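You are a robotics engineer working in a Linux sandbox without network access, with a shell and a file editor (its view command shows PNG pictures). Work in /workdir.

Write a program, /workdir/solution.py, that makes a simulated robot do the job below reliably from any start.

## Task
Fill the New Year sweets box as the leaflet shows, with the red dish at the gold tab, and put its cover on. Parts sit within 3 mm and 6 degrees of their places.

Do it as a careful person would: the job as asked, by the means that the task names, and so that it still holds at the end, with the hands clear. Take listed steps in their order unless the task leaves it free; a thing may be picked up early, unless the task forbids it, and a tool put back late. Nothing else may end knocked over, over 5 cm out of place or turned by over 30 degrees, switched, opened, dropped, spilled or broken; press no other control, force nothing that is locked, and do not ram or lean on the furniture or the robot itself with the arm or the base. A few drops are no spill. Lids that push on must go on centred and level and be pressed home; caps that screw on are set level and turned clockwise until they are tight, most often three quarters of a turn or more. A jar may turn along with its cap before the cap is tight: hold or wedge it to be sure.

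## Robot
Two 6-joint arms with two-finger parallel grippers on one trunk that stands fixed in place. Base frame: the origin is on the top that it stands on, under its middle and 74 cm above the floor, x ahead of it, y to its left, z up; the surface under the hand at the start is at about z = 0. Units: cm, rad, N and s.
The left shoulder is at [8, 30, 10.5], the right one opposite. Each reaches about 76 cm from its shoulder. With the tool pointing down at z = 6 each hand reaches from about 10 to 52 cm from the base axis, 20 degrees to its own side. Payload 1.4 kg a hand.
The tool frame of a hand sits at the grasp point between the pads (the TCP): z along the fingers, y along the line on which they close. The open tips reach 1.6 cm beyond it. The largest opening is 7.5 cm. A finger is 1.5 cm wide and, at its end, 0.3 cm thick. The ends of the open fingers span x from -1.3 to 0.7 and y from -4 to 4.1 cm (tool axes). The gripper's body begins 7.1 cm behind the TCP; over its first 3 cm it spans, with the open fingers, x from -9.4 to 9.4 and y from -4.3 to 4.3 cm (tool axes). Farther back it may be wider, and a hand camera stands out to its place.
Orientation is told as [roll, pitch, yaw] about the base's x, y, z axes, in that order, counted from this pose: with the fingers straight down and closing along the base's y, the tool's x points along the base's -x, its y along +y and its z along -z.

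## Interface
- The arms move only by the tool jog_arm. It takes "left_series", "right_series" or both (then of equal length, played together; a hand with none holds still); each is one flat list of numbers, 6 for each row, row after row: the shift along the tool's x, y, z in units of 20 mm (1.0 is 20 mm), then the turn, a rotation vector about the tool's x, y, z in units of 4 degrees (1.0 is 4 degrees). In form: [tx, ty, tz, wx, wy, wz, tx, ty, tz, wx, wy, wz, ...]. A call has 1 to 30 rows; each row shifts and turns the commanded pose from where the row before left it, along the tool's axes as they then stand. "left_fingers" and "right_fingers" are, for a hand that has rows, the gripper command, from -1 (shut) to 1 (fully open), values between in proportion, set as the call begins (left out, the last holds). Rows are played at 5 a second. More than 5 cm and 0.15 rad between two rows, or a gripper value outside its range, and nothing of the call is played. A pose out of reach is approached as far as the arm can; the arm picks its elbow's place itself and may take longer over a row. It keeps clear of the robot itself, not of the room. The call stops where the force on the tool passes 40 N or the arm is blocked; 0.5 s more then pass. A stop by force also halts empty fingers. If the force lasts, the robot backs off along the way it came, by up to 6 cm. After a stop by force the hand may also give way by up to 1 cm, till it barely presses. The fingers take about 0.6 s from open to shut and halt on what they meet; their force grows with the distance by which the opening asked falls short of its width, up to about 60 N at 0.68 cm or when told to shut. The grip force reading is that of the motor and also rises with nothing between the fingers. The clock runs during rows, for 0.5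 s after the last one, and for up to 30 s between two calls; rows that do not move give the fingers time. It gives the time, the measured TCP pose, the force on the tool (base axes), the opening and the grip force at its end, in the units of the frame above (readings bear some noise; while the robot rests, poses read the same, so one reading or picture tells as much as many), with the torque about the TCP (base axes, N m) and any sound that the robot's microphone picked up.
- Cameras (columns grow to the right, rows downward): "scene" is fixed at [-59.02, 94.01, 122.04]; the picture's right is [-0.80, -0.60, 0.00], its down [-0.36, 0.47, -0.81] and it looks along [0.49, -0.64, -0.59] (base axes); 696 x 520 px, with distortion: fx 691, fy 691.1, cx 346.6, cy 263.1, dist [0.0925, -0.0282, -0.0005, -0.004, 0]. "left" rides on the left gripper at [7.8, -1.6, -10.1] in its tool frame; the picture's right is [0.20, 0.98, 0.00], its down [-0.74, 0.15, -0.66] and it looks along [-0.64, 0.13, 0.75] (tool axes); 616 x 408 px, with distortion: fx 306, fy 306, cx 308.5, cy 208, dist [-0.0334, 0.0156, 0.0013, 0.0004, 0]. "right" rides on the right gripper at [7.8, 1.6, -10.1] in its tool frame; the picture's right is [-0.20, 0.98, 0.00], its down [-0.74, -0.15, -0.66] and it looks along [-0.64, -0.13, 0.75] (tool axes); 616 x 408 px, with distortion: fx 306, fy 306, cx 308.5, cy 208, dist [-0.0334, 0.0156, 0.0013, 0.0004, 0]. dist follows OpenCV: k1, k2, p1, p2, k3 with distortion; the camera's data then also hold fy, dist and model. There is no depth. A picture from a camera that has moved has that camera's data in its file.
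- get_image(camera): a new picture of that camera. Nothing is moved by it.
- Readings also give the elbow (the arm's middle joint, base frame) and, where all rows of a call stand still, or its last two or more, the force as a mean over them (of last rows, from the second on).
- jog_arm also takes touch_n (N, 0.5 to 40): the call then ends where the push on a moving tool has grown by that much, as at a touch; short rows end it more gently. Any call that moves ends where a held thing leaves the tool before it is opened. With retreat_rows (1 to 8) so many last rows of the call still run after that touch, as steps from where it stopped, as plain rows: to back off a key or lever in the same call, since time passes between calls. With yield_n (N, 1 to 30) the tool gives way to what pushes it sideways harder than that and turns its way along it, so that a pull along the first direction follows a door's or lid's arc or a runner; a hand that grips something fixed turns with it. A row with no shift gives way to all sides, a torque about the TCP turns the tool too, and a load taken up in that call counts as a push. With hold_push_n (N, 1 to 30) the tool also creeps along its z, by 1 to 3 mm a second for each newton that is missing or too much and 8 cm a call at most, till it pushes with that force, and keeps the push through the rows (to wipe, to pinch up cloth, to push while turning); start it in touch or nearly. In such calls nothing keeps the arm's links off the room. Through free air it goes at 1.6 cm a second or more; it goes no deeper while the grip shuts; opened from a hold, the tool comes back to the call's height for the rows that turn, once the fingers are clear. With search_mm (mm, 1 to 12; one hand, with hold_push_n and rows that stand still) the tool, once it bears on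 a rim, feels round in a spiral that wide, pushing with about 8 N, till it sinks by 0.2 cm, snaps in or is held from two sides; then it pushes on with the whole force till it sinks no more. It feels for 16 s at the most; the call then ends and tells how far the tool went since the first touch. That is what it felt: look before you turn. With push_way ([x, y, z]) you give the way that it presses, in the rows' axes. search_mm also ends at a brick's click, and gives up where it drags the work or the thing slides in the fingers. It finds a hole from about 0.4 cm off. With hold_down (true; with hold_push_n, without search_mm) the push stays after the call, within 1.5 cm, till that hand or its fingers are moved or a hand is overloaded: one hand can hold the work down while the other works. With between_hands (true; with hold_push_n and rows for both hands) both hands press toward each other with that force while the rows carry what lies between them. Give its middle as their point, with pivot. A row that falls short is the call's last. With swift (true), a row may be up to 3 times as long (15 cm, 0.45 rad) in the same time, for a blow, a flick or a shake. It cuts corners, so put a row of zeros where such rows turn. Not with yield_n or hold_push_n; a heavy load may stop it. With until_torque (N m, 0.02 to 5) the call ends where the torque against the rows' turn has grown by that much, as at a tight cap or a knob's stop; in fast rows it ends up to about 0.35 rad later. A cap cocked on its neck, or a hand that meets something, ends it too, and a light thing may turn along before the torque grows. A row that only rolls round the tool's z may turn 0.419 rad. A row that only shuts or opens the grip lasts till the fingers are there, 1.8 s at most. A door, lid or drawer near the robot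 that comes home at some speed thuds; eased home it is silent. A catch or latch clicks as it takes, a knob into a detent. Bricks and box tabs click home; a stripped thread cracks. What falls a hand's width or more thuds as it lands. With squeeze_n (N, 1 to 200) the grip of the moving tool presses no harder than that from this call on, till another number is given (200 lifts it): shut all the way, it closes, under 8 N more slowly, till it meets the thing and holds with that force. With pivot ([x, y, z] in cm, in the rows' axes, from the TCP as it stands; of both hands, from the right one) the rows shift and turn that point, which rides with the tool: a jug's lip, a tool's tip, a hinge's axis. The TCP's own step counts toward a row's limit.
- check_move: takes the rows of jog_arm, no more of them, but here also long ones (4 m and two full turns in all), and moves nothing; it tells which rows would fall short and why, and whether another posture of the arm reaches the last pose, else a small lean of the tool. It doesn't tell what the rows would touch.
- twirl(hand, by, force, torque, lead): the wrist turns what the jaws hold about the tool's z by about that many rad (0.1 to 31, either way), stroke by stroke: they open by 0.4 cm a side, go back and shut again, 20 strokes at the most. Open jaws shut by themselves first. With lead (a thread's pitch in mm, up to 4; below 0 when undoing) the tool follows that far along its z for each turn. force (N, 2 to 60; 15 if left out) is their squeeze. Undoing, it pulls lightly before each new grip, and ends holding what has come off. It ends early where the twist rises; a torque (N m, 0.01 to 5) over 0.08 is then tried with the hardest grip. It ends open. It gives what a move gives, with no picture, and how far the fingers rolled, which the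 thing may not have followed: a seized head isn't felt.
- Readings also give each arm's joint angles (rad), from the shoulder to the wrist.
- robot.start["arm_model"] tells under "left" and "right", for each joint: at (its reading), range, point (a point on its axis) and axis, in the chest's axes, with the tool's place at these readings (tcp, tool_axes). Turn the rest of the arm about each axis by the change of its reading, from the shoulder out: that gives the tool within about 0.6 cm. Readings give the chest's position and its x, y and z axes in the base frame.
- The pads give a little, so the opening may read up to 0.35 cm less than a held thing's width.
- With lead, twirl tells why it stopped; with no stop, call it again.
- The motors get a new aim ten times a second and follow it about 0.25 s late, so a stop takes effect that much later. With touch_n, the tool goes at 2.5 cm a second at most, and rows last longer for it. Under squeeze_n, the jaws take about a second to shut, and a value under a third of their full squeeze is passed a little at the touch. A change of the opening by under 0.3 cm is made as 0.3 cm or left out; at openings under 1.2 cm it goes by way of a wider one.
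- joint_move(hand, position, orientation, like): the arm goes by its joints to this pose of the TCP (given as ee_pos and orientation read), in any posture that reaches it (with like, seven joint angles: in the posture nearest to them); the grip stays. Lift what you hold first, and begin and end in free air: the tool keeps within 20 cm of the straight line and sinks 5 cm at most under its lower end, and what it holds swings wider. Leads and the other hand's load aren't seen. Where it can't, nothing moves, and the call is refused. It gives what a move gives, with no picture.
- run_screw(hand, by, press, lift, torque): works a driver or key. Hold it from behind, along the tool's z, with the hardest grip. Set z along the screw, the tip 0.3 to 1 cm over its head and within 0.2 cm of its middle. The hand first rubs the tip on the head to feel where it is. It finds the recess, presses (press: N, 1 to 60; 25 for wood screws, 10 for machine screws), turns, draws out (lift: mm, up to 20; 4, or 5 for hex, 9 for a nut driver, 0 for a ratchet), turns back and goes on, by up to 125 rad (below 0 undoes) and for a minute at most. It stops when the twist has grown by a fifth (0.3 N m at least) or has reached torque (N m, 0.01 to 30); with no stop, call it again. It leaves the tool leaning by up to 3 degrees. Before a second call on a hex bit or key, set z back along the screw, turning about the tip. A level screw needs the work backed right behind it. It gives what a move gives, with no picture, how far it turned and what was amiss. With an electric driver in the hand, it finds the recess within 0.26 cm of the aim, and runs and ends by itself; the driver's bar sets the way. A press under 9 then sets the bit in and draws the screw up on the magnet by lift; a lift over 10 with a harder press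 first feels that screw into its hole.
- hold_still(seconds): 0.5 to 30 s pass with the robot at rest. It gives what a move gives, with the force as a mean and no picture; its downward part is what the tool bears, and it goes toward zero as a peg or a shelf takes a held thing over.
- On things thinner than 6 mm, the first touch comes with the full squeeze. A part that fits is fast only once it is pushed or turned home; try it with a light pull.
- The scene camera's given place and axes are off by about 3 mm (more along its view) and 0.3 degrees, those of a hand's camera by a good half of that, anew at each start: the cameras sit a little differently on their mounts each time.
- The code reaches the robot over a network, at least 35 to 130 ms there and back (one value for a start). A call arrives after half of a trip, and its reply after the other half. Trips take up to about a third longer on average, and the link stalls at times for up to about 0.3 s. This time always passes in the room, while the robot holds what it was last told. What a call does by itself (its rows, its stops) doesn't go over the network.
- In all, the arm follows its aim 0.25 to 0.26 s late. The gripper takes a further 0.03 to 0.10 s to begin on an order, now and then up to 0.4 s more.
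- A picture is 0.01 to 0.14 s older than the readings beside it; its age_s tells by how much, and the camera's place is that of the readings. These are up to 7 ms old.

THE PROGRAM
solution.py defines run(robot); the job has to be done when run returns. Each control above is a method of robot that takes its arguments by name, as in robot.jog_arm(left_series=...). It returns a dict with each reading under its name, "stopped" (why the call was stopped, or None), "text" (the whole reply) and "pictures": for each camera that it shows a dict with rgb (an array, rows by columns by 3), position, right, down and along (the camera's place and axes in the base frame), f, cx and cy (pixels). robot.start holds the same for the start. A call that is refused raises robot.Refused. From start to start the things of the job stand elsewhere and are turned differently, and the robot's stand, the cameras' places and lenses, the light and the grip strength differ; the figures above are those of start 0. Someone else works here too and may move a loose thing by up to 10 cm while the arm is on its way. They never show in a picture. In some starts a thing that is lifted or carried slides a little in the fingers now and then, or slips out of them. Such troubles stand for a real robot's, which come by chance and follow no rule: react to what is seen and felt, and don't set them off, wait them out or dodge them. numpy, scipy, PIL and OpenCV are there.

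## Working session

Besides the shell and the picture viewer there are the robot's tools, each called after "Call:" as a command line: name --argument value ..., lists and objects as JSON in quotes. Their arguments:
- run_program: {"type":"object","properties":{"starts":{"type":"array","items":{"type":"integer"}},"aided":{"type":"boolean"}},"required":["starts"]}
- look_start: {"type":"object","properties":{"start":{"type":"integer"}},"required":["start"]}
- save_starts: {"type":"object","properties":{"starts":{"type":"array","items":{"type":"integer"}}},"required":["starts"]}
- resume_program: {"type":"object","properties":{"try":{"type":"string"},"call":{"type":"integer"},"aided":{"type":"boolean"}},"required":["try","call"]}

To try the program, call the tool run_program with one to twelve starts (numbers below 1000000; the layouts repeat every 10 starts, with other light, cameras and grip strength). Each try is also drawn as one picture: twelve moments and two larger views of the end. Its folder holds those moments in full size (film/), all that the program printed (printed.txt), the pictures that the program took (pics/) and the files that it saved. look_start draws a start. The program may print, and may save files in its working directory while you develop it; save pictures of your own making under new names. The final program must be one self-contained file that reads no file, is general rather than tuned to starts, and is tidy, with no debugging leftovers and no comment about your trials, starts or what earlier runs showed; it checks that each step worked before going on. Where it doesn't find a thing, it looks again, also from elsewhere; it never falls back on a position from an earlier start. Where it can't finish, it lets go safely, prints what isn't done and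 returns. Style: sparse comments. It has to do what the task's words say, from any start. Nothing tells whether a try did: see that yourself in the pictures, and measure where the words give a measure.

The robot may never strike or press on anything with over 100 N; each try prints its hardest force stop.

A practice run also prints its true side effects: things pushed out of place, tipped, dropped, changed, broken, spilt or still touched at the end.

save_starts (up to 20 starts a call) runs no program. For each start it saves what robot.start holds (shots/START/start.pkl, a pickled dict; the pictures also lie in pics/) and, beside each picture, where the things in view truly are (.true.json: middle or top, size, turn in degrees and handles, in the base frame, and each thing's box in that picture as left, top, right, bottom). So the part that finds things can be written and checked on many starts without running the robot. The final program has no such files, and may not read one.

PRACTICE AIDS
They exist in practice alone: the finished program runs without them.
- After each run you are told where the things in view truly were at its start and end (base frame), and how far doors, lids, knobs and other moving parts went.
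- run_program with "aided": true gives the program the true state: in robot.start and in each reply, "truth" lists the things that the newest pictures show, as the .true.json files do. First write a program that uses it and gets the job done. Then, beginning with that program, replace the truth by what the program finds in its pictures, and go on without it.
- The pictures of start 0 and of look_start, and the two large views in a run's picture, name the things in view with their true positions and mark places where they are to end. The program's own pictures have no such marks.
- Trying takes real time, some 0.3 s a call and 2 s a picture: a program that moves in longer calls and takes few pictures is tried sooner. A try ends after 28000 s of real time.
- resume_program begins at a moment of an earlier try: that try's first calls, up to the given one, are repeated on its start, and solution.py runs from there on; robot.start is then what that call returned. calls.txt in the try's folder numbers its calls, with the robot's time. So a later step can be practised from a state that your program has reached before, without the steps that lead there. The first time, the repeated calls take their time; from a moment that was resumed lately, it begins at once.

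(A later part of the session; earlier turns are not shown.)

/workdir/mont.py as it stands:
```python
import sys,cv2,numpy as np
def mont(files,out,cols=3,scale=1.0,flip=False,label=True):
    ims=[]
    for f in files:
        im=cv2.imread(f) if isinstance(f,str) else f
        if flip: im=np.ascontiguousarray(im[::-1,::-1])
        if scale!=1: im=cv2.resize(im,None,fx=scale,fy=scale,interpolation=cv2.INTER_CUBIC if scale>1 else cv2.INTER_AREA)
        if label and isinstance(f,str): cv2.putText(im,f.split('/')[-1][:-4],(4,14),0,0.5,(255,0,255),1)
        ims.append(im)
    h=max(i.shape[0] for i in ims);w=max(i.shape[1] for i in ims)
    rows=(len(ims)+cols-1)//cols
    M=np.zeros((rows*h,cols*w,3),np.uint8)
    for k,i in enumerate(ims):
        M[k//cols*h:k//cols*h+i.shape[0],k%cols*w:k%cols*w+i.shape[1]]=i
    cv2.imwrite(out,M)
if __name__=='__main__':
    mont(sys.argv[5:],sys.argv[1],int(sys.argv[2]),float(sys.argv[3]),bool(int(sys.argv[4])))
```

```bash
cd /workdir && cat src/c_shapes.py src/d_vision.py
```

```text
# ---------------------------------------------------------------- the things of the job

SECTORS = ('red', 'green', 'blue', 'yellow', 'white', 'pink')  # anticlockwise from the tab, as on the leaflet
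STEPS = ('red', 'blue', 'green', 'pink', 'white', 'yellow', 'purple', 'cover')
FLOOR, FLANGE, DIVIDER, BOX_WALL = .97, 1.17, 2.16, 3.
DISH_HEIGHT, DISH_FILL, DISH_WALL, DISH_CENTRE = 3.2, 1.5, .3, 8.25

AWAY, FACING = -1, 1
EDGE = np.dtype([('point', float, 3), ('along', float, 3), ('face', float, 3), ('into', float, 3),
                 ('when', int), ('weight', float), ('colour', 'U8')])


def edge(corners, z, side, when, colour, weight=1., step=.35, top=True, closed=True):
    """Samples of a level edge, seen when its side face (outer: 1, inner: -1) is AWAY from or FACING the eye."""
    samples = []
    for a, b in zip(corners, np.roll(corners, -1, 0) if closed else corners[1:]):
        along = np.r_[(b - a) / length(b - a), 0]
        face = side * np.cross(along, UP)
        count = max(1, round(length(b - a) / step))
        samples += [(np.r_[a + (b - a) * (i + .5) / count, z], along, face, -face if top else UP, when, weight, colour)
                    for i in range(count)]
    return np.array(samples, EDGE)


def side_planes(corners):
    sides = np.roll(corners, -1, 0) - corners
    normals = np.c_[sides[:, 1], -sides[:, 0]] / length(sides)[:, None]
    return normals, (normals * corners).sum(1)


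def outside(planes, points):
    return (points[:, :2] @ planes[0].T - planes[1]).max(1)


class Shape:
    """A convex tray, perhaps with a knob (radius, top), and the edges by which it is recognised."""

    def __init__(self, outline, hollow, height, fill, edges, knob=None, opaque=True):
        self.outline, self.height, self.fill, self.knob, self.opaque = outline, height, fill, knob, opaque
        self.outer, self.inner = side_planes(outline), side_planes(hollow)
        self.edges = np.concatenate(edges)
        around = edge(outline, 0, 1, AWAY, '', step=1.2)['point'][:, :2]
        around = np.vstack([around, outline])
        self.hull = np.vstack([at_height(around, 0), at_height(around, height), at_height(around / 2, 0)])

    def clearance(self, points, with_knob=True):
        body = np.maximum(outside(self.outer, points), points[:, 2] - self.height)
        gaps = np.maximum(body, np.minimum(-outside(self.inner, points), points[:, 2] - self.fill))
        if self.knob and with_knob:
            gaps = np.minimum(gaps, np.maximum(length(points[:, :2]) - self.knob[0], points[:, 2] - self.knob[1]))
        return gaps.min()

    def hides(self, points, eye, margin):
        if not self.opaque:
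            return np.zeros(len(points), bool)
        rays, z = eye - points, points[:, 2]
        within = (outside(self.outer, points) < -.1) & (z < self.height - .05) & (z > -.05)
        at_rim = points + rays * ((self.height - z) / np.maximum(rays[:, 2], 1e-6))[:, None]
        normals, offsets = self.outer
        gap = np.c_[points[:, :2] @ normals.T - offsets, z - self.height, -z] - margin
        rate = np.c_[rays[:, :2] @ normals.T, rays[:, 2], -rays[:, 2]]
        crossing = -gap / np.where(np.abs(rate) < 1e-9, 1e-9, rate)
        enters = np.where(rate < 0, crossing, 0).max(1).clip(0)
        leaves = np.where(rate >= 0, crossing, 1).min(1)
        return np.where(within, outside(self.inner, at_rim) > -.12, leaves > enters + .01)


def sector_outline(inset=0.):
    """Corners of a sector dish about its middle; x points away from the box's axis."""
    outer, inner, gap = 12. - inset, 4.5 + inset, .27 + inset
    half_angle = np.pi / 6 - np.arcsin(gap / outer)
    angles = np.linspace(-half_angle, half_angle, 7)
    half_width = inner * np.tan(np.pi / 6) - gap / np.cos(np.pi / 6)
    arc = outer * np.c_[np.cos(angles), np.sin(angles)]
    return np.vstack([[inner, -half_width], arc, [inner, half_width]]) - [DISH_CENTRE, 0]


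def dish_edges(outer, inner, colour):
    return [edge(outer, DISH_HEIGHT, 1, AWAY, colour), edge(outer, DISH_HEIGHT, 1, FACING, colour, .4),
            edge(inner, DISH_HEIGHT, -1, AWAY, colour), edge(inner, DISH_HEIGHT, -1, FACING, colour, .6),
            edge(outer, .43, 1, FACING, colour, .7, top=False), edge(inner, DISH_FILL, -1, FACING, colour, .3, top=False)]


def sector_shape(colour):
    outer, inner = sector_outline(), sector_outline(DISH_WALL)
    return Shape(outer, inner, DISH_HEIGHT, DISH_FILL, dish_edges(outer, inner, colour))


def round_shape(R=4., wall=.3, rk=.7, hk=5.):
    edges = dish_edges(circle(R, 72), circle(R - wall, 72), 'purple') + [edge(circle(rk, 20), hk, 1, AWAY, 'gold')]
    return Shape(circle(4., 24), circle(3.7, 24), DISH_HEIGHT, 2.2, edges, knob=(.7, 5.))


def box_shape():
    flange, outer, inner = circle(13.4, 120), circle(12.6, 120), circle(12.205, 120)
    edges = [edge(outer, BOX_WALL, 1, AWAY, 'box', step=.7), edge(inner, BOX_WALL, -1, AWAY, 'box', step=.7),
             edge(inner, FLOOR, -1, FACING, 'box', step=.7, top=False),
             edge(flange, 1.06, 1, FACING, 'box', .15, step=.7, top=False), edge(flange, FLANGE, 1, AWAY, 'box', .5, step=.7),
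             edge(circle(4.338, 64), DIVIDER, 1, AWAY, 'gold'), edge(circle(4.157, 64), DIVIDER, -1, AWAY, 'gold')]
    for k, side in itertools.product(range(6), (1, -1)):
        divider = np.array([[4.9, side * .092], [11.9, side * .092]]) @ about_z(np.pi / 6 + k * np.pi / 3)[:2, :2].T
        edges.append(edge(divider, DIVIDER, -side, AWAY, 'gold', step=.5, closed=False))
    return Shape(circle(12.6), circle(12.2), BOX_WALL, DIVIDER, edges)


def cover_shape(R=13.35, H=5.6, Rb=13.1, rk=1.25, hk=8.25, rb=1.55, hb=5.7):
    edges = [edge(circle(R, 120), H, 1, AWAY, 'glass', step=.7), edge(circle(Rb, 120), 0, -1, FACING, 'glass', .6, step=.7, top=False),
             edge(circle(rk, 36), hk, 1, AWAY, 'gold'), edge(circle(rb, 36), hb, 1, FACING, 'gold')]
    return Shape(circle(13.35), circle(1., 4), 5.6, 5.6, edges, knob=(1.3, 8.3), opaque=False)


SYMMETRY = {**dict.fromkeys(SECTORS, 2 * np.pi), 'box': np.pi / 3, 'purple': 1e-3, 'cover': 1e-3}
SHAPES = {**{name: sector_shape(name) for name in SECTORS},
          'purple': round_shape(), 'box': box_shape(), 'cover': cover_shape()}


# ---------------------------------------------------------------- pictures

# Hue, half width and least saturation, in a picture balanced so that the table is grey.
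HUES = {'red': (4, 15, .3), 'green': (135, 32, .16), 'blue': (222, 20, .24), 'yellow': (43, 10, .45),
        'pink': (-22, 20, .14), 'purple': (272, 24, .2), 'box': (0, 16, .35), 'gold': (40, 13, .38),
        'orange': (23, 9, .5), 'mint': (105, 35, .06), 'nut': (22, 12, .3), 'cream': (42, 18, .08)}
CONTENTS = {'red': 'yellow', 'green': 'cream', 'blue': 'white', 'yellow': 'red', 'white': 'orange',
            'pink': 'mint', 'purple': 'nut', 'box': 'dark'}


def table_colour(rgb):
    values = rgb[::3, ::3].reshape(-1, 3) + 1.
    warm, cool = np.log(values[:, 0] / values[:, 1]), np.log(values[:, 2] / values[:, 1])
    table = (values[:, 1] > 90) & (values.max(1) < 250) & (warm > -.07) & (warm < .2) & (cool > -.35) & (cool < -.04)
    if table.mean() < .03:
        return np.array([190., 182, 153])
    return np.percentile(values[table, 1], 65) * np.exp([np.median(warm[table]), 0, np.median(cool[table])])


def sample(image, pixels):
    flat = pixels.reshape(len(pixels), -1, 2).astype(np.float32)
    values = cv2.remap(image, flat[..., 0], flat[..., 1], cv2.INTER_LINEAR, borderMode=cv2.BORDER_REPLICATE)
    return values.reshape(pixels.shape[:-1] + image.shape[2:])


def camera_pose(picture):
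    u, _, vt = np.linalg.svd(np.array([picture['right'], picture['down'], picture['along']]).T)
    return pose(picture['position'], u @ vt)


class View:
    def __init__(self, picture, camera):
        self.picture, self.camera, self.maps = picture, camera, {}
        balanced = picture['rgb'] / table_colour(picture['rgb'])
        self.image = cv2.GaussianBlur(balanced.astype(np.float32), (0, 0), .6)
        self.hsv = cv2.cvtColor(self.image, cv2.COLOR_RGB2HSV)
        self.free = np.zeros(self.image.shape[:2], np.float32)
        self.free[3:-3, 3:-3] = 1

    def pixels(self, points):
        """Projects points given in the camera's frame."""
        p = self.picture
        k1, k2, p1, p2, k3 = p['dist']
        a, b = np.moveaxis(points[..., :2] / np.maximum(points[..., 2:], 1e-3), -1, 0)
        r2 = np.minimum(a * a + b * b, 3.)
        radial = 1 + r2 * (k1 + r2 * (k2 + r2 * k3))
        return np.stack([p['f'] * (a * radial + 2 * p1 * a * b + p2 * (r2 + 2 * a * a)) + p['cx'],
                         p['fy'] * (b * radial + p1 * (r2 + 2 * b * b) + 2 * p2 * a * b) + p['cy']], -1)

    def blank(self, points, margin=0):
        """Takes the outline of a convex body, given in the camera's frame, out of the picture."""
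        hull = cv2.convexHull(np.round(self.pixels(points).clip(-5000, 5000)).astype(np.int32))
        cv2.fillConvexPoly(self.free, hull, 0)
        if margin:
            cv2.polylines(self.free, [hull], True, 0, 2 * margin)

    def read(self, image, points):
        """Values at points of the base frame; zero where they are not in sight."""
        local = apply(inv(self.camera), points)
        ahead = (local[..., 2] > 2) & (np.abs(local[..., :2]).max(-1) < 1.2 * local[..., 2])
        return sample(image * self.free, self.pixels(local)) * ahead

    def map(self, colour):
        if colour not in self.maps:
            hue, saturation, value = np.moveaxis(self.hsv, 2, 0)
            red, green, blue = np.moveaxis(self.image, 2, 0)
            if colour == 'white':
                share = ramp(saturation, .3, .18) * ramp(value, .45, .7) * (.35 + .65 * ramp(blue - red, -.02, .04))
            elif colour == 'dark':
                share = ramp(value, .6, .4) * ramp(saturation, .45, .3)
            elif colour == 'glass':
                share = cv2.GaussianBlur(np.log((green + .02) / (red + .02)), (0, 0), .8).clip(-.25, .25)
            else:
                middle, width, least = HUES[colour]
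                share = ramp(np.abs((hue - middle + 180) % 360 - 180), 1.25 * width, .75 * width)
                share = share * ramp(saturation, .7 * least, 1.3 * least) * ramp(value, .08, .18)
            self.maps[colour] = share.astype(np.float32)
        return self.maps[colour]

    def profile(self, colour, pixels):
        """Colours, and their likeness to the given one, averaged over the last axis of pixels."""
        likeness = sample(self.map(colour), pixels).mean(2)
        if colour == 'glass':
            return 3 * likeness[..., None] * np.ones(3), np.ones_like(likeness)
        return sample(self.image, pixels).mean(2), likeness


def visible_edges(view, shape, T, others):
    edges, eye = shape.edges, inv(T)[:3, 3]
    rays = eye - edges['point']
    facing = (edges['face'] * rays).sum(1) / length(rays)
    points = apply(T, edges['point'])
    shown = np.where(edges['when'] == AWAY, facing < .03, facing > .18) & ~shape.hides(edges['point'], eye, -.03)
    shown &= (points[:, 2] > 2) & (np.abs(points[:, :2]).max(1) < 1.2 * points[:, 2])
    shown &= sample(view.free, view.pixels(points)) > .99
    edges, points = edges[shown], points[shown]
    for other, place in others:
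        local = inv(place)
        shown = ~other.hides(apply(local, points), local[:3, 3], .15)
        edges, points = edges[shown], points[shown]
    return edges


def match_edges(view, edges, T, reach):
    """Seeks each edge along its normal in the picture. Returns pixels, normals and strengths."""
    points = apply(T, edges['point'])
    pixels = view.pixels(points)
    along = view.pixels(points + .02 * edges['along'] @ T[:3, :3].T) - pixels
    along /= length(along)[:, None] + 1e-9
    normal = np.c_[along[:, 1], -along[:, 0]]
    into = view.pixels(points + .02 * edges['into'] @ T[:3, :3].T) - pixels
    normal *= np.where((into * normal).sum(1) < 0, -1, 1)[:, None]
    steps = np.arange(-reach - 1.5, reach + 1.6, .5)
    grid = (pixels[:, None, None] + steps[:, None, None] * normal[:, None, None]
            + np.array([-1.2, 0, 1.2])[:, None] * along[:, None, None])
    colours, likeness = np.zeros(grid.shape[:2] + (3,)), np.zeros(grid.shape[:2])
    for colour in set(edges['colour']):
        chosen = edges['colour'] == colour
        colours[chosen], likeness[chosen] = view.profile(colour, grid[chosen])
    lit = likeness * colours.max(2)
    slope = length(colours[:, 2:] - colours[:, :-2])
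    before, peak, after = slope[:, 1:-3], slope[:, 2:-2], slope[:, 3:-1]
    free = sample(view.free, grid[:, :, 1]) > .99
    strength = ramp(lit[:, 6:] - lit[:, :-6], 0, .1) * likeness[:, 6:] * ramp(peak, .015, .08)
    strength *= (peak >= before) & (peak > after) & free[:, 6:] & free[:, :-6]
    offset = steps[3:-3] + .25 * np.clip((before - after) / np.minimum(before - 2 * peak + after, -1e-9), -1, 1)
    best = np.arange(len(edges)), (strength * np.exp(-.5 * (offset / (.6 * reach)) ** 2)).argmax(1)
    return pixels + offset[best][:, None] * normal, normal, strength[best]


class Fit:
    """A pose in the camera's frame, refined on the picture's edges from a guess with the given spread."""

    def __init__(self, view, shape, guess, others=(), spread=(3, 3, 3, .1, .1, .3), reach=1.):
        self.pose, self.quality, self.count, self.expected = guess, 0., 0., 0.
        prior = np.diag(1 / np.square(spread))
        T, pixels_per_cm = guess, view.picture['f'] / length(guess[:3, 3])
        first = max(min(reach * pixels_per_cm, 24), 3)
        for span in [*np.geomspace(first, 2, round(2.6 * np.log(first / 2)) + 1), 2]:
            edges = visible_edges(view, shape, T, others)
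            if len(edges) < 12:
                return
            self.expected = self.expected or edges['weight'].sum()
            found, normal, strength = match_edges(view, edges, T, span)

            def misses(place):
                return ((view.pixels(apply(place, edges['point'])) - found) * normal).sum(1)

            for _ in range(3):
                miss = misses(T)
                slopes = np.stack([misses(nudged(T, change)) - miss for change in 1e-4 * np.eye(6)], 1) / 1e-4
                weight = strength * edges['weight'] / (1 + (miss / (.25 * span)) ** 2) ** 1.5 / (.35 * span) ** 2
                evidence = slopes.T @ (slopes * weight[:, None])
                T = nudged(T, -np.linalg.solve(evidence + prior, slopes.T @ (weight * miss) + prior @ difference(guess, T)))
        agreeing = (np.abs(misses(T)) < 1) & (strength > .2)
        self.edges, self.agreeing = edges, agreeing  #dbg
        self.pose, self.count = T, edges['weight'] @ agreeing
        self.quality = self.count / edges['weight'].sum()
        self.covariance = 4 * np.linalg.inv(evidence + 1e-3 * np.eye(6))


def stencil(corners, angle, cell, half, filled):
    image = np.zeros((2 * half + 1,) * 2, np.uint8)
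    points = np.round((corners @ about_z(angle)[:2, :2].T / cell + half) * 16).astype(np.int32)
    if filled:
        cv2.fillPoly(image, [points], 255, cv2.LINE_AA, 4)
    else:
        cv2.polylines(image, [points], True, 255, 1, cv2.LINE_AA, 4)
    return (image / image.sum()).astype(np.float32)


def search(view, name, centre, span, z=0., count=4):
    """Template search in a view from above. Returns (score, pose in the base frame), best first."""
    cell, angles, height = .35, [0.], SHAPES[name].height
    if name == 'box':
        rim, core, halo, cell = circle(12.5), circle(8.5), circle(14.8), .7
    elif name == 'cover':
        rim, core, halo = circle(9.), circle(1.), circle(4.)
    elif name == 'purple':
        rim, core, halo = circle(3.85), circle(2.2), circle(4.8)
    else:
        rim, core, halo = sector_outline(.25), sector_outline(1.9), sector_outline(-.8)
        angles = np.radians(np.arange(0, 360, 8))
    half = int(max(length(rim).max(), length(halo).max()) / cell) + 2
    xs, ys = [middle + cell * np.arange(-int(reach / cell) - half, int(reach / cell) + half + 1)
              for middle, reach in zip(centre, np.broadcast_to(span, 2))]
    grid = np.stack(np.meshgrid(xs, ys), -1)

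    def layer(image, level):
        return view.read(image, at_height(grid, z + level))

    if name == 'cover':
        glass = ramp(view.map('glass'), -.02, .025) * ramp(view.hsv[..., 1], .2, .12)
        on_rim, in_core = .4 * layer(glass, height), 1.6 * layer(view.map('gold'), 7.6)
        on_halo = ramp(layer(view.hsv[..., 1], 7.), .15, .3)
    else:
        own, contents = view.map(name), view.map(CONTENTS[name])
        on_rim, in_core = cv2.GaussianBlur(layer(own, height), (0, 0), .7), layer(contents - own, height - .5)
        on_halo = np.minimum(layer(own, height), layer(own, 0))
        if name == 'white':
            on_rim, in_core = .4 * on_rim, 2 * in_core
            on_halo = .4 * on_halo + 1.5 * np.minimum(layer(contents, height), layer(contents, 0))
        on_rim = on_rim + .25 * (1 - layer(view.free, height))
    peaks = []
    for angle in angles:
        score = sum(cv2.matchTemplate(image.astype(np.float32), stencil(corners, angle, cell, half, filled), cv2.TM_CCORR)
                    for image, corners, filled in ((on_rim, rim, False), (in_core / 2, core, True), (-on_halo, halo, False)))
        row, column = np.unravel_index(score.argmax(), score.shape)
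        peaks.append((float(score[row, column]), xs[column + half], ys[row + half], angle))
    kept = []
    for score, x, y, angle in sorted(peaks, reverse=True):
        if all(abs(wrap(angle - a)) > .5 or np.hypot(x - u, y - v) > 3 for _, u, v, a in kept):
            kept.append((score, x, y, angle))
    return [(score, upright(x, y, angle, z)) for score, x, y, angle in kept[:count] if score > .35]
```

```bash
cd /workdir && cat src/e_world.py
```

```text
# ---------------------------------------------------------------- what stands where

LEAFLET_WIDTH, LEAFLET_HEIGHT = 42., 30.
LEAFLET_UP = np.array([np.sin(.49), 0, np.cos(.49)])
MODEL_ERROR = np.diag(np.square([.07, .07, .07, .004, .004, .008]))
CALIBRATION_SPREAD = np.r_[[.08] * 6, [3.] * 3, [.15] * 3, [.003] * 3]


def find_leaflet(view):
    """Pose of the middle of the standing leaflet's front foot, or None."""
    paper = np.log((view.image[..., 2] + .02) / (view.image[..., 0] + .02)).clip(0, .25) * ramp(view.hsv[..., 2], .45, .7)
    paper = cv2.GaussianBlur(paper, (0, 0), 1.5)
    rings = []
    for grow in (-.9, 1.2):
        y, low, high = LEAFLET_WIDTH / 2 + grow, -grow, LEAFLET_HEIGHT + grow
        ring = edge(np.array([[-y, low], [y, low], [y, high], [-y, high]]), 0, 1, AWAY, '', step=3.5)['point']
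        rings.append(ring[:, :1] * [0, 1, 0] + ring[:, 1:2] * LEAFLET_UP)
    feet = at_height(np.mgrid[35:80:1., -65:45:1.].reshape(2, -1).T, 0)
    best = (.03, None)
    for yaw in np.radians(np.arange(-40, 41, 4)):
        inner, outer = [view.read(paper, feet[:, None] + ring @ about_z(yaw).T).mean(1) for ring in rings]
        i = (inner - outer).argmax()
        best = max(best, (inner[i] - outer[i], upright(*feet[i, :2], yaw)), key=lambda found: found[0])
    debug('leaflet', best[0])  #dbg
    return best[1]


def leaflet_clearance(points):
    ahead = points @ np.cross(LEAFLET_UP, [0, 1, 0])
    return np.maximum(ahead, np.abs(points[:, 1]) - LEAFLET_WIDTH / 2).min()


def standing(T, covariance):
    """The measured pose T, drawn toward standing level on the table."""
    bound = [2, 3, 4]
    miss = difference(T, upright(*T[:2, 3], yaw_of(T)))[bound]
    both = covariance[np.ix_(bound, bound)] + np.diag(np.square([.1, .005, .005]))
    return nudged(T, covariance[:, bound] @ np.linalg.solve(both, miss))


class Stay:
    """A thing's time at one place on the table, with its sightings by the hand camera."""

    def __init__(self, place, anchor=None):
        self.place, self.anchor, self.sightings = np.r_[place[:2, 3], yaw_of(place)], anchor, []


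class World:
    """Keeps the things' poses and calibrates the arm on them."""

    def __init__(self, robot, arm):
        self.robot, self.arm = robot, arm
        self.given_mount = inv(arm.reading) @ camera_pose(robot.start['pictures'][arm.side])
        self.mount_error = np.zeros(6)
        self.poses, self.stays, self.history, self.in_box = {}, {}, [], {}
        self.sure, self.tab_seen, self.pictures = set(), False, 0
        self.held, self.in_hand, self.leaflet = None, None, None

    @property
    def mount(self):
        return nudged(self.given_mount, self.mount_error)

    def overview(self, names):
        """Rough places from the scene camera."""
        picture = self.robot.get_image(camera='scene')['pictures']['scene']
        view = View(picture, camera_pose(picture))
        log_view(view, None, {})  #dbg
        if self.leaflet is None:
            self.leaflet = find_leaflet(view)
        for name in names:
            for score, place in search(view, name, (30, -28), (36, 62), count=1):
                if score > .82:
                    self.poses[name] = place
                    self.stays[name] = Stay(place, anchor=place[:2, 3].copy())

    def clearance(self, points, without=()):
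        gaps = [points[:, 2].min()]
        gaps += [SHAPES[name].clearance(apply(inv(place), points)) for name, place in self.poses.items()
                 if name not in without and name != self.held]
        if self.leaflet is not None:
            gaps.append(leaflet_clearance(apply(inv(self.leaflet), points)) - 1.2)
        return min(gaps)

    def hand_view(self):
        picture = self.robot.get_image(camera=self.arm.side)['pictures'][self.arm.side]
        q = self.arm.chain.inverse(camera_pose(picture) @ inv(self.given_mount))
        q = self.arm.q if q is None else q
        view = View(picture, self.arm.tool(q) @ self.mount)
        view.free[-82:] = 0
        for side in (1, -1):
            sections = apply(inv(self.mount), finger_sections(self.arm.opening, side))
            for lower, upper, margin in zip(sections, sections[1:], (4, 7, 10)):
                view.blank(np.vstack([lower, upper]), margin)
        return view, q

    def fit(self, view, name, place, **options):
        local, poses = inv(view.camera), dict(self.poses)
        if name == 'box':
            poses.update({other: place @ seat for other, seat in self.in_box.items()})
        others = [(SHAPES[other], local @ T) for other, T in poses.items() if other != name and other in self.sure]
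        return Fit(view, SHAPES[name], local @ place, others, **options)

    def is_level(self, view, fit):
        T, slack = view.camera @ fit.pose, 1 if self.pictures > 4 else 5
        return lean_of(T) < .07 * slack and abs(T[2, 3]) < (.3 + .03 * length(fit.pose[:3, 3])) * slack

    def follow(self, view, name):
        """The fit of a thing that is held or lies in the box, near where it should be."""
        fits = []
        for reach, spread in ((.4, (.3, .3, .3, .04, .04, .04)), (1.2, (1, 1, 1, .2, .2, .2))):
            fits.append(self.fit(view, name, self.poses[name], spread=spread, reach=reach))
            if fits[0].quality > .65:
                break
        debug('  follow', name, [(round(f.quality, 2), round(f.count)) for f in fits])  #dbg
        best = max(fits, key=lambda fit: fit.quality * fit.count)
        return best if best.quality > .4 and best.count > 20 else None

    def recognise(self, view, name, wanted):
        """The fit of a thing on the table, near its last place or else farther off; None if it does not show."""
        fits, last = [], self.poses.get(name)
        if name in self.sure and self.pictures > 3:
            fits.append(self.fit(view, name, last, spread=(1, 1, .4, .03, .03, .15), reach=.7))
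            if fits[0].quality > .6 and fits[0].count > 30:
                return fits[0]
            if fits[0].expected < 70 and not wanted:
                return None
        elif name != 'box' and self.pictures < 4:
            return None
        if name in self.sure:
            centre, span = last[:2, 3], 13
        else:
            centre, span = apply(view.camera, np.array([0, 0, 1.2 * view.camera[2, 3]]))[:2], 28
        spread = (3, 3, 3, .1, .1, .3) if self.pictures < 5 else (2, 2, .6, .04, .04, .3)
        for _, place in search(view, name, centre, span):
            guesses = [place]
            if name == 'box':
                yaw = yaw_of(last) if name in self.sure else 0
                guesses = [upright(*place[:2, 3], yaw + turn) for turn in (0, .35, -.35)]
            fits += [self.fit(view, name, guess, spread=spread, reach=1.8 if name == 'box' else 1.2) for guess in guesses]
        best = max((fit for fit in fits if self.is_level(view, fit)), key=lambda fit: fit.quality * fit.count, default=None)
        return best if best and best.quality > .5 and best.count > 45 else None

    def look(self, *wanted):
        """Takes a hand picture and updates what it shows. Returns the poses as measured in this picture."""
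        view, q = self.hand_view()
        self.pictures += 1
        fits, followed = {}, {}
        if self.held:
            self.poses[self.held] = self.arm.tool(q) @ self.in_hand
            followed[self.held] = self.follow(view, self.held)
            if followed[self.held]:
                self.poses[self.held] = view.camera @ followed[self.held].pose
        for name in SHAPES:
            fit = name != self.held and name not in self.in_box and self.recognise(view, name, name in wanted)
            if fit:
                fits[name] = fit
                self.record(view, q, name, fit)
        self.calibrate()
        view.camera = self.arm.tool(q) @ self.mount
        if 'box' in fits:
            self.seek_tab(view, fits['box'])
        seen = {name: standing(view.camera @ fit.pose, fit.covariance) for name, fit in fits.items()}
        self.poses.update({name: seen.get('box', self.poses['box']) @ seat for name, seat in self.in_box.items()})
        followed.update({name: self.follow(view, name) for name in wanted if name in self.in_box})
        seen.update({name: view.camera @ fit.pose for name, fit in followed.items() if fit})
        if self.held in seen:
            self.in_hand = inv(self.arm.tool(q)) @ seen[self.held]
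        log_view(view, q, {**fits, **{n: f for n, f in followed.items() if f}}, self)  #dbg
        return seen

    def record(self, view, q, name, fit):
        place, stay = standing(view.camera @ fit.pose, fit.covariance), self.stays.get(name)
        distance = length(fit.pose[:3, 3])
        moved = length(place[:2, 3] - stay.place[:2]) if stay else np.inf
        if stay and not stay.sightings:
            stay = Stay(place, stay.anchor if moved < 7 else None)
        elif moved > (.045 * distance if self.pictures > 4 else 8):
            debug('  new stay', name, moved)  #dbg
            stay = Stay(place)
        if not stay.sightings:
            self.history.append(stay)
        self.stays[name], self.poses[name] = stay, place
        self.sure.add(name)
        covariance = fit.covariance + MODEL_ERROR * (distance / 20) ** 2
        stay.sightings.append((q, fit.pose, np.linalg.inv(np.linalg.cholesky(covariance)), SYMMETRY[name]))

    def seek_tab(self, view, fit):
        box = view.camera @ fit.pose
        patch = np.mgrid[13.9:14.9:.3, -1.2:1.3:.4].reshape(2, -1).T
        gold = [view.read(view.map('gold'), apply(box @ upright(0, 0, k * np.pi / 3), at_height(patch, .6))).mean() for k in range(6)]
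        if max(gold) > .4 and sorted(gold)[-2] < .15:
            turn = upright(0, 0, np.argmax(gold) * np.pi / 3)
            if not self.tab_seen or np.argmax(gold): debug('tab', np.array(gold))  #dbg
            if np.argmax(gold):
                both = np.kron(np.eye(2), turn[:3, :3])
                fit.pose, fit.covariance = fit.pose @ turn, both.T @ fit.covariance @ both
                self.stays['box'].place[2] += yaw_of(turn)
                self.poses['box'] = self.poses['box'] @ turn
            self.tab_seen = True

    def calibrate(self):
        """Least squares for joint offsets, base shift, camera mount and the things' places, over all sightings."""
        arm, size = self.arm, 15 + 3 * len(self.history)
        for _ in range(4 if self.pictures < 8 else 2):
            normal, gradient = np.zeros((size, size)), np.zeros(size)
            for i, stay in enumerate(self.history):
                own = np.arange(15 + 3 * i, 18 + 3 * i)
                columns = np.r_[:15, own]
                for q, seen, whiten, symmetry in stay.sightings:
                    miss, slopes = self.sighting_miss(q, seen, upright(*stay.place), symmetry)
                    miss, slopes = whiten @ miss, whiten @ slopes
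                    weight = 1 / (1 + miss @ miss / (16 if self.pictures > 4 else 4000))
                    normal[np.ix_(columns, columns)] += weight * slopes.T @ slopes
                    gradient[columns] += weight * slopes.T @ miss
                normal[own, own] += .01
                if stay.anchor is not None:
                    miss = stay.place[:2] - stay.anchor
                    weight = 1 / (1 + miss @ miss / 4)
                    normal[own[:2], own[:2]] += weight
                    gradient[own[:2]] += weight * miss
            normal[:15, :15] += np.diag(CALIBRATION_SPREAD ** -2)
            gradient[:15] += np.r_[arm.offsets, arm.shift, self.mount_error] / CALIBRATION_SPREAD ** 2
            step = -np.linalg.solve(normal, gradient)
            arm.offsets, arm.shift, self.mount_error = arm.offsets + step[:6], arm.shift + step[6:9], self.mount_error + step[9:15]
            for stay, change in zip(self.history, step[15:].reshape(-1, 3)):
                stay.place += change
        for name, stay in self.stays.items():
            self.poses[name] = upright(*stay.place)

    def sighting_miss(self, q, seen, place, symmetry):
        arm = self.arm
        frames = [pose(arm.shift) @ frame for frame in arm.chain.frames(q + arm.offsets)]
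        camera = frames[-1] @ arm.chain.tool @ self.mount
        measured = camera @ seen
        spare = symmetry * round(wrap(yaw_of(measured) - yaw_of(place)) / symmetry)
        place = place @ upright(0, 0, spare)
        joint_axes = np.array([frame[:3, :3] @ axis for frame, axis in zip(frames, arm.chain.axes)])
        joint_points = np.array([apply(frame, point) for frame, point in zip(frames, arm.chain.points)])
        none, camera_axes = np.zeros((3, 3)), camera[:3, :3].T
        shifts = np.vstack([np.cross(joint_axes, measured[:3, 3] - joint_points), np.eye(3), camera_axes,
                            np.cross(camera_axes, measured[:3, 3] - camera[:3, 3]), -np.diag([1., 1, 0])])
        turns = np.vstack([joint_axes, none, none, camera_axes, -np.diag([0, 0, 1.])])
        return difference(place, measured), np.c_[shifts @ place[:3, :3], turns @ place[:3, :3]].T
```

```bash
cd /workdir && cat src/f_job.py src/z_debug.py dev.py
```

```text
# ---------------------------------------------------------------- the job

OPENINGS = {**dict.fromkeys(SECTORS, 2.), 'purple': 3.4, 'cover': 5.}
SIGHT_LINE = np.array([-np.sin(.42), -.06, np.cos(.42)])


def seat_of(name):
    """Where a part belongs, in the box's frame."""
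    if name in SECTORS:
        return upright(0, 0, SECTORS.index(name) * np.pi / 3) @ pose([DISH_CENTRE, 0, FLOOR])
    return pose([0, 0, FLANGE if name == 'cover' else FLOOR])


def carry_height(name):
    return 7.2 if name == 'cover' else 5.3


def hand_axes(yaw, tilt):
    return about_z(yaw) @ rotation([0, -tilt, 0]) @ FINGERS_DOWN


def grasps_of(name):
    """Tool poses in the thing's frame, each with a penalty."""
    tilts = np.radians([0, 10, 20, 28, 36, 43, 50])
    if name in SECTORS:
        wall = sector_outline(DISH_WALL / 2)
        walls = [(wall[-1], wall[0], (.5, .35, .65), 0), (wall[0], wall[1], (.55, .35, .7), 1), (wall[-2], wall[-1], (.45, .3, .65), 1)]
        walls += [(wall[i], wall[i + 1], (.5,), 1.5) for i in range(2, 6)]
        bites = [(np.r_[a + (b - a) * share, 2.6], np.arctan2(*(b - a)[::-1]) + flip, penalty + .1 * i)
                 for a, b, shares, penalty in walls for i, share in enumerate(shares) for flip in (0, np.pi)]
    else:
        bites = [([0, 0, 7.5 if name == 'cover' else 4.2], 0, 0)]
    return [(pose(bite, hand_axes(yaw, tilt)) @ pose(-BITE), penalty + 2 * tilt) for bite, yaw, penalty in bites for tilt in tilts]


def turns_of(name):
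    return [upright(0, 0, yaw) for yaw in ([0] if name in SECTORS else np.radians(np.arange(0, 360, 10)))]


class Job:
    def __init__(self, robot):
        self.robot = robot
        self.arm = Arm(robot, 'right')
        self.world = World(robot, self.arm)

    # ---- moving about

    def room(self, T, points, without=()):
        """Clearance of points that ride on the tool, from the things and from the arm's own foot."""
        points = apply(T, points)
        own = min(length(points[:, :2] - self.arm.base).min() - 5.8, self.arm.polar(T[:3, 3])[0] - 14)
        return min(own, self.world.clearance(points, without))

    def is_clear(self, path):
        points = hand_points(self.arm.opening)
        if self.world.held:
            points = np.vstack([points, apply(self.world.in_hand, SHAPES[self.world.held].hull)])
        needed = min(.6, self.room(self.arm.tool(), points) - .1)
        return all(self.room(self.arm.tool(q), points) > needed for q in path)

    def perch(self, q):
        """A raised, drawn-in posture with the azimuth and the roll of q."""
        high = self.arm.reach(pose(self.arm.cartesian(30, 0, 18), hand_axes(0, .3)))
        return np.r_[q[0], high[1:5], q[5]]

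    def free_routes(self, goal):
        start = self.arm.q
        for stops in ([], [self.perch((start + goal) / 2)], [self.perch(start), self.perch(goal)]):
            stops = [start, *stops, goal]
            yield [q for a, b in zip(stops, stops[1:]) for q in np.linspace(a, b, int(np.abs(b - a).max() / .05) + 2)[1:]]

    def level_routes(self, T, goal):
        """Paths on which the held thing stays level."""
        arm, start = self.arm, self.arm.tool()
        turn = (goal - arm.q) @ [1, 0, 0, 0, 0, -1]
        turn += wrap(yaw_of(T @ inv(start)) - turn)
        rest = rotation_vector((about_z(turn) @ start[:3, :3]).T @ T[:3, :3])
        a, b = [np.r_[arm.polar(end[:3, 3]), end[2, 3]] for end in (start, T)]
        count = int(max(length(T[:3, 3] - start[:3, 3]) / 1.5, abs(turn) / .08, length(rest) / .05)) + 1
        for inward, upward in ((0, 0), (0, 2), (6, 0), (-6, 0), (6, 3), (-6, 3), (12, 0)):
            path = []
            for t in np.linspace(0, 1, count + 1)[1:]:
                place = a + (b - a) * t + np.array([-inward, 0, upward]) * min(1, 4 * t, 4 - 4 * t)
                path.append(arm.joints(pose(arm.cartesian(*place), about_z(turn * t) @ start[:3, :3] @ rotation(rest * t)), .005))
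            if all(q is not None for q in path):
                yield path

    def travel(self, T):
        goal = self.arm.joints(T, .005)
        if goal is None:
            return False
        for path in self.level_routes(T, goal) if self.world.held else self.free_routes(goal):
            if self.is_clear(path) and self.arm.can_follow(path):
                return self.arm.play(self.thinned(path), pace=2.2 if self.world.held else 4.)
        debug('NO ROUTE', T[:3, 3])  #dbg
        return False

    @staticmethod
    def thinned(path):
        return path[::-1][::2][::-1]

    def park_left_arm(self):
        left = Arm(self.robot, 'left')
        radius, azimuth = left.polar(left.reading[:3, 3])
        stops = [(radius, azimuth, 14.), (30., (azimuth + 1.4) / 2, 15.), (24., 1.4, 15.)]
        left.play([left.reach(pose(left.cartesian(*stop), hand_axes(stop[1], .15))) for stop in stops], pace=4.)

    # ---- looking

    def view_from(self, target, roll, distance=25., least_tilt=0.):
        """Moves so that the hand camera sees the target clear of the fingers."""
        azimuth = self.arm.polar(target)[1]
        for tilt in np.arange(least_tilt, 1., .15):
            R = about_z(azimuth) @ rotation([0, -tilt, 0]) @ hand_axes(roll, 0)
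            for far in (distance, distance + 5, distance + 10):
                T = pose(np.r_[target[:2], 2.] - R @ (far * SIGHT_LINE + self.world.mount[:3, 3]), R)
                points = hand_points(self.arm.opening)
                if (self.arm.joints(T, .06) is not None and apply(T, points)[:, 2].min() > 8.5
                        and self.room(T, points) > 1.5 and self.travel(T)):
                    return True
        return False

    def find(self, name):
        """Looks at a thing where it is thought to be, then by the scene camera, then all over the table."""
        world = self.world
        for attempt in range(2):
            if name in world.poses:
                for roll in (0, .9, -.9):
                    if self.view_from(world.poses[name][:3, 3], roll) and name in world.look(name):
                        return
            world.sure.discard(name)
            world.poses.pop(name, None)
            world.stays.pop(name, None)
            if attempt == 0:
                world.overview([name])
        for radius, azimuth in itertools.product((28, 52), np.radians([-95, -60, -25, 10, 45])):
            if self.view_from(self.arm.cartesian(radius, azimuth, 0), 0, 28.) and name in world.look(name):
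                return
        raise Trouble(f'the {name} part is not to be found')

    def survey(self):
        world = self.world
        self.park_left_arm()
        self.arm.grip(OPENINGS['red'])
        world.overview(SHAPES)
        self.find('box')
        for roll, distance, tilt, aside in ((1.3, 25, 0, 0), (-1.3, 25, 0, 0), (0, 30, .4, 0), (-.6, 24, 0, -8), (1.9, 25, 0, 0), (-1.9, 25, 0, 0)):
            if world.pictures < 5 or not world.tab_seen:
                if self.view_from(world.poses['box'][:3, 3] + [aside, 0, 0], roll, distance, tilt):
                    world.look('box')
        if not world.tab_seen:
            raise Trouble('the gold tab is not to be found')
        for name in sorted(STEPS, key=lambda name: name not in world.poses):
            if name not in world.sure:
                self.find(name)

    # ---- planning

    def effort(self, name, place, grasp, height):
        """How awkward it is to hold the thing at this place and at the given height; inf if it cannot be done."""
        T = place @ grasp
        ends = [self.arm.joints(T, .05), self.arm.joints(raised(T, height + .9 - place[2, 3]), .03)]
        if any(q is None for q in ends):
            return np.inf
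        points = hand_points(OPENINGS[name] + .3)
        room = self.room(T, points, [name])
        if room < .25 or SHAPES[name].clearance(apply(grasp, points), with_knob=False) < .15:
            return np.inf
        stretch = max(0, .55 - ends[1][2]) + abs(ends[0][4] - np.pi / 2) / 2
        return .1 / min(self.arm.chain.margin(q) for q in ends) + .4 / room + 3 * stretch

    def best_turn(self, name, place, grasp):
        efforts = [(self.effort(name, place @ turn, grasp, carry_height(name)), turn) for turn in turns_of(name)]
        return min(efforts, key=lambda pair: pair[0])

    def options(self, name, place, grasps):
        rated = [(penalty, *self.best_turn(name, place, grasp), grasp) for grasp, penalty in grasps]
        return sorted([(penalty + effort, turn, grasp) for penalty, effort, turn, grasp in rated if effort < np.inf], key=lambda o: o[0])

    def plan(self, name):
        """The grasp, and the place on the table for a regrasp if none leads straight into the box."""
        world, grasps = self.world, grasps_of(name)
        here, seat = world.poses[name], world.poses['box'] @ seat_of(name)
        picks = self.options(name, here, grasps)
        direct = [(effort + self.best_turn(name, seat, grasp)[0], turn @ grasp) for effort, turn, grasp in picks]
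        effort, grasp = min(direct, key=lambda o: o[0], default=(np.inf, None))
        debug('plan', name, len(picks), 'direct', effort)  #dbg
        if effort < (4.5 if name in SECTORS else np.inf):
            return grasp, None
        finals = [(final, effort) for effort, _, final in self.options(name, seat, grasps)[:4]]
        staged = []
        for spot in itertools.islice(self.free_spots(name), 150):
            second = min((penalty + self.best_turn(name, spot, final)[0] for final, penalty in finals), default=np.inf)
            if second < np.inf:
                way = .05 * length(spot[:2, 3] - here[:2, 3])
                staged += [(way + second + first + self.best_turn(name, spot, hold)[0], turn @ hold, spot) for first, turn, hold in picks[:8]]
        total, hold, spot = min(staged, key=lambda o: o[0], default=(np.inf, None, None))
        debug('  staged', total)  #dbg
        if total < np.inf:
            return hold, spot
        if effort < np.inf:
            return grasp, None
        raise Trouble(f'no way to take the {name} part')

    def free_spots(self, name):
        """Free places on the table, within the spread of the things, nearest first."""
        world = self.world
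        known = np.array([self.arm.base, *[stay.place[:2] for stay in world.history]], np.float32)
        table, here = cv2.convexHull(known), world.poses[name][:3, 3]
        spots = [self.arm.cartesian(radius, azimuth, 0) for radius in range(23, 42, 3) for azimuth in np.arange(-2, 1.2, 3 / radius)]
        for spot in sorted(spots, key=lambda spot: length(spot - here)):
            if cv2.pointPolygonTest(table, (spot[0], spot[1]), True) > -2:
                for yaw in np.radians(np.arange(0, 360, 30)) if name in SECTORS else [0]:
                    place = upright(*spot[:2], yaw)
                    if world.clearance(apply(raised(place, 2.), SHAPES[name].hull), [name]) > 1.8:
                        yield place

    # ---- handling

    def pick(self, name, grasp):
        arm, world = self.arm, self.world
        planned = world.poses[name]
        arm.grip(OPENINGS[name])
        if not self.travel(raised(planned @ grasp, 4.5)):
            return False
        seen = world.look(name)
        if name not in seen:
            self.find(name)
            return False
        place = seen[name] @ upright(0, 0, 0 if name in SECTORS else wrap(yaw_of(planned) - yaw_of(seen[name])))
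        change = difference(planned, place)
        debug('pick', name, change, 'grasp', grasp[:3, 3], np.degrees(np.arccos(-grasp[2, 2])))  #dbg
        if length(change[:3]) > 1.2 or length(change[3:]) > .15:
            return False
        T = place @ grasp
        if not arm.arrive(raised(T, 2.2), .15, 2) or arm.lower(T, 1.2) > .35:
            arm.rise(4.5)
            return False
        world.in_hand = inv(arm.tool()) @ place
        arm.grip(0)
        debug('gripped', arm.opening, arm.reply['right_finger_force'], arm.reply['right_wrist_force'], (arm.tool()[:3, 3] - T[:3, 3]) * 10)  #dbg
        world.held = name
        world.stays.pop(name, None)
        world.in_box.pop(name, None)
        arm.rise(carry_height(name) + .4 - place[2, 3])
        before = world.in_hand  #dbg
        if name not in world.look():
            raise Trouble(f'the {name} part is not in the hand')
        debug('in hand', difference(before, world.in_hand)[:3] * 10, np.degrees(difference(before, world.in_hand)[3:]), arm.opening)  #dbg
        return True

    def tool_for(self, name, place):
        """The tool pose that brings the held thing to the place; round things keep their present turn."""
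        world = self.world
        if name not in SECTORS:
            place = place @ upright(0, 0, wrap(yaw_of(self.arm.tool() @ world.in_hand) - yaw_of(place)))
        return place @ inv(world.in_hand)

    def carry(self, name, place):
        grasp = inv(self.world.in_hand)
        T = place @ self.best_turn(name, place, grasp)[1] @ grasp
        if not self.travel(raised(T, carry_height(name) + .3 - place[2, 3])):
            raise Trouble(f'no way to carry the {name} part')

    def release(self, name, place):
        arm, world = self.arm, self.world
        arm.grip(OPENINGS[name])
        world.held, world.poses[name] = None, place
        arm.rise(5.)

    def set_down(self, name, spot):
        self.carry(name, spot)
        self.world.look()
        T = self.tool_for(name, spot)
        self.arm.arrive(raised(T, 1.5), .3, 1)
        self.arm.lower(raised(T, -.1))
        self.release(name, self.arm.tool() @ self.world.in_hand)
        self.world.look(name)

    def insert(self, name):
        arm, world, seat = self.arm, self.world, seat_of(name)
        self.carry(name, world.poses['box'] @ seat)
        seen = world.look('box')
        for level in (4.7, 3.5 if name == 'cover' else 2.65):
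            for attempt in range(4):
                if 'box' not in seen or name not in seen:
                    raise Trouble('lost sight')
                T = self.tool_for(name, seen['box'] @ seat)
                goal = raised(T, level - seat[2, 3])
                if attempt == 0 and level < 4:
                    arm.lower(goal, 1.2)
                else:
                    arm.arrive(goal)
                seen = world.look('box')
                if 'box' in seen and name in seen:
                    miss = difference(seen['box'] @ seat, seen[name])
                    debug('insert', level, attempt, miss[:3] * 10, np.degrees(miss[3:]))  #dbg
                    if length(miss[:2]) < (.15 if level > 4 else .1):
                        break
        T = self.tool_for(name, seen['box'] @ seat)
        debug('left', arm.lower(raised(T, -.12)))  #dbg
        seen = world.look('box')
        if 'box' in seen and name in seen: debug('bottom', difference(seen['box'] @ seat, seen[name]))  #dbg
        self.release(name, arm.tool() @ world.in_hand)
        world.in_box[name] = inv(seen.get('box', world.poses['box'])) @ world.poses[name]
        world.stays.pop('box', None)
        seen = world.look('box', name)
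        if 'box' in seen and name in seen:
            world.in_box[name] = inv(seen['box']) @ seen[name]
            debug('seated', name, difference(seat, world.in_box[name])[:3] * 10, np.degrees(difference(seat, world.in_box[name])[3:]))  #dbg

    def transfer(self, name):
        for _ in range(6):
            grasp, spot = self.plan(name)
            if self.pick(name, grasp):
                if spot is None:
                    return self.insert(name)
                self.set_down(name, spot)
        raise Trouble(f'the {name} part would not go in')


def run(robot):
    job = Job(robot)
    job.survey()
    debug('cal', np.degrees(job.arm.offsets), job.arm.shift, job.world.mount_error[:3], np.degrees(job.world.mount_error[3:]))  #dbg
    for n, T in job.world.poses.items(): debug(n, T[:2, 3], np.degrees(yaw_of(T)))  #dbg
    for name in STEPS[:NSTEPS]:
        job.transfer(name)
import pickle, time
LOG = []
np.set_printoptions(precision=2, suppress=True, linewidth=220)
ROBOT = []
def debug(*a):
    print(*[round(float(x), 2) if isinstance(x, (float, np.floating)) else x for x in a])
def log_view(view, q, fits, w=None):
    e = dict(picture={k: v for k, v in view.picture.items() if k != 'rgb'}, camera=view.camera, q=q)
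    e['jpg'] = cv2.imencode('.png', view.picture['rgb'])[1]
    e['fits'] = {n: (f.pose, f.quality, f.count, f.expected) for n, f in fits.items()}
    if w:
        e.update(opening=w.arm.opening, poses=dict(w.poses), sure=set(w.sure), held=w.held, in_hand=w.in_hand, in_box=dict(w.in_box), cal=np.r_[w.arm.offsets, w.arm.shift, w.mount_error], mount=w.mount, n=w.pictures)
        print('LOOK', len(LOG), 't', w.arm.reply['clock'], 'tcp', w.arm.tool(q)[:3, 3], ' '.join(f'{n}:{f.quality:.2f}/{f.count:.0f}' for n, f in fits.items()))
    LOG.append(e)
    with open('log.pkl', 'ab') as f: pickle.dump(e, f)
import pickle,json,glob,time,sys
from mont import mont
for f in sorted(glob.glob('/workdir/src/[a-y]_*.py')): exec(compile(open(f).read(),f,'exec'))
np.set_printoptions(precision=2,suppress=True,linewidth=220)
NAME={'ginger dish':'red','lotus seed dish':'green','coconut dish':'blue','melon seed dish':'yellow','kumquat dish':'white','winter melon dish':'pink','peanut dish':'purple','lacquer sweets box':'box','sweets box cover':'cover'}
def truth_poses(things):
    if isinstance(things,dict): things=things['things']
    out={}
    for o in things:
        n=NAME.get(o['name'])
        if n: out[n]=upright(o['centre'][0],o['centre'][1],np.radians(o['yaw']+(-90 if n=='box' else 90)),o['foot_top_z'][0])
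        if n=='box': out[n]=out[n]@pose([-.9,0,0])
    return out
def shot(s): return pickle.load(open(f'/workdir/shots/{s}/start.pkl','rb')),truth_poses(json.load(open(f'/workdir/shots/{s}/pics/000_scene.true.json')))
def draw(view,fits,s=2,flip=True,shade=True):
    rgb=view.picture['rgb']
    if shade: rgb=(rgb*(.6+.4*view.free[...,None])+(1-view.free[...,None])*[0,0,50]).clip(0,255).astype(np.uint8)
    im=cv2.resize(np.ascontiguousarray(rgb[...,::-1]),None,fx=s,fy=s,interpolation=cv2.INTER_CUBIC)
    for f in fits:
        if not hasattr(f,'edges'): continue
        uv=(view.pixels(apply(f.pose,f.edges['point']))+.5)*s-.5
        for p,g in zip(uv,f.agreeing): cv2.circle(im,tuple(int(x) for x in np.round(p*8)),8,(0,255,0) if g else (255,0,255),-1,cv2.LINE_AA,3)
    return np.ascontiguousarray(im[::-1,::-1]) if flip else im
def reading_pose(r,side):
    o=r[side+'_orientation'];return pose(r[side+'_ee_pos'],about_z(o[2])@rotation([0,o[1],0])@rotation([o[0],0,0])@FINGERS_DOWN)
def debug(*a): print(*a)
def log_view(*a): pass
def load(run):
    d=glob.glob(f'/workdir/runs/{run}*')[0] if not run.startswith('/') else run;L=[]
    with open(d+'/log.pkl','rb') as f:
        while True:
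            try: e=pickle.load(f)
            except EOFError: break
            e['picture']['rgb']=cv2.imdecode(e.pop('jpg'),1);L.append(e)
    return L
def view_of(e):
    v=View(e['picture'],e['camera'])
    if e['q'] is not None:
        v.free[-82:]=0
        for side in(1,-1):
            S=apply(inv(e['mount']),finger_sections(e['opening'],side))
            for a,b,m in zip(S,S[1:],(4,7,10)): v.blank(np.vstack([a,b]),m)
    return v
```

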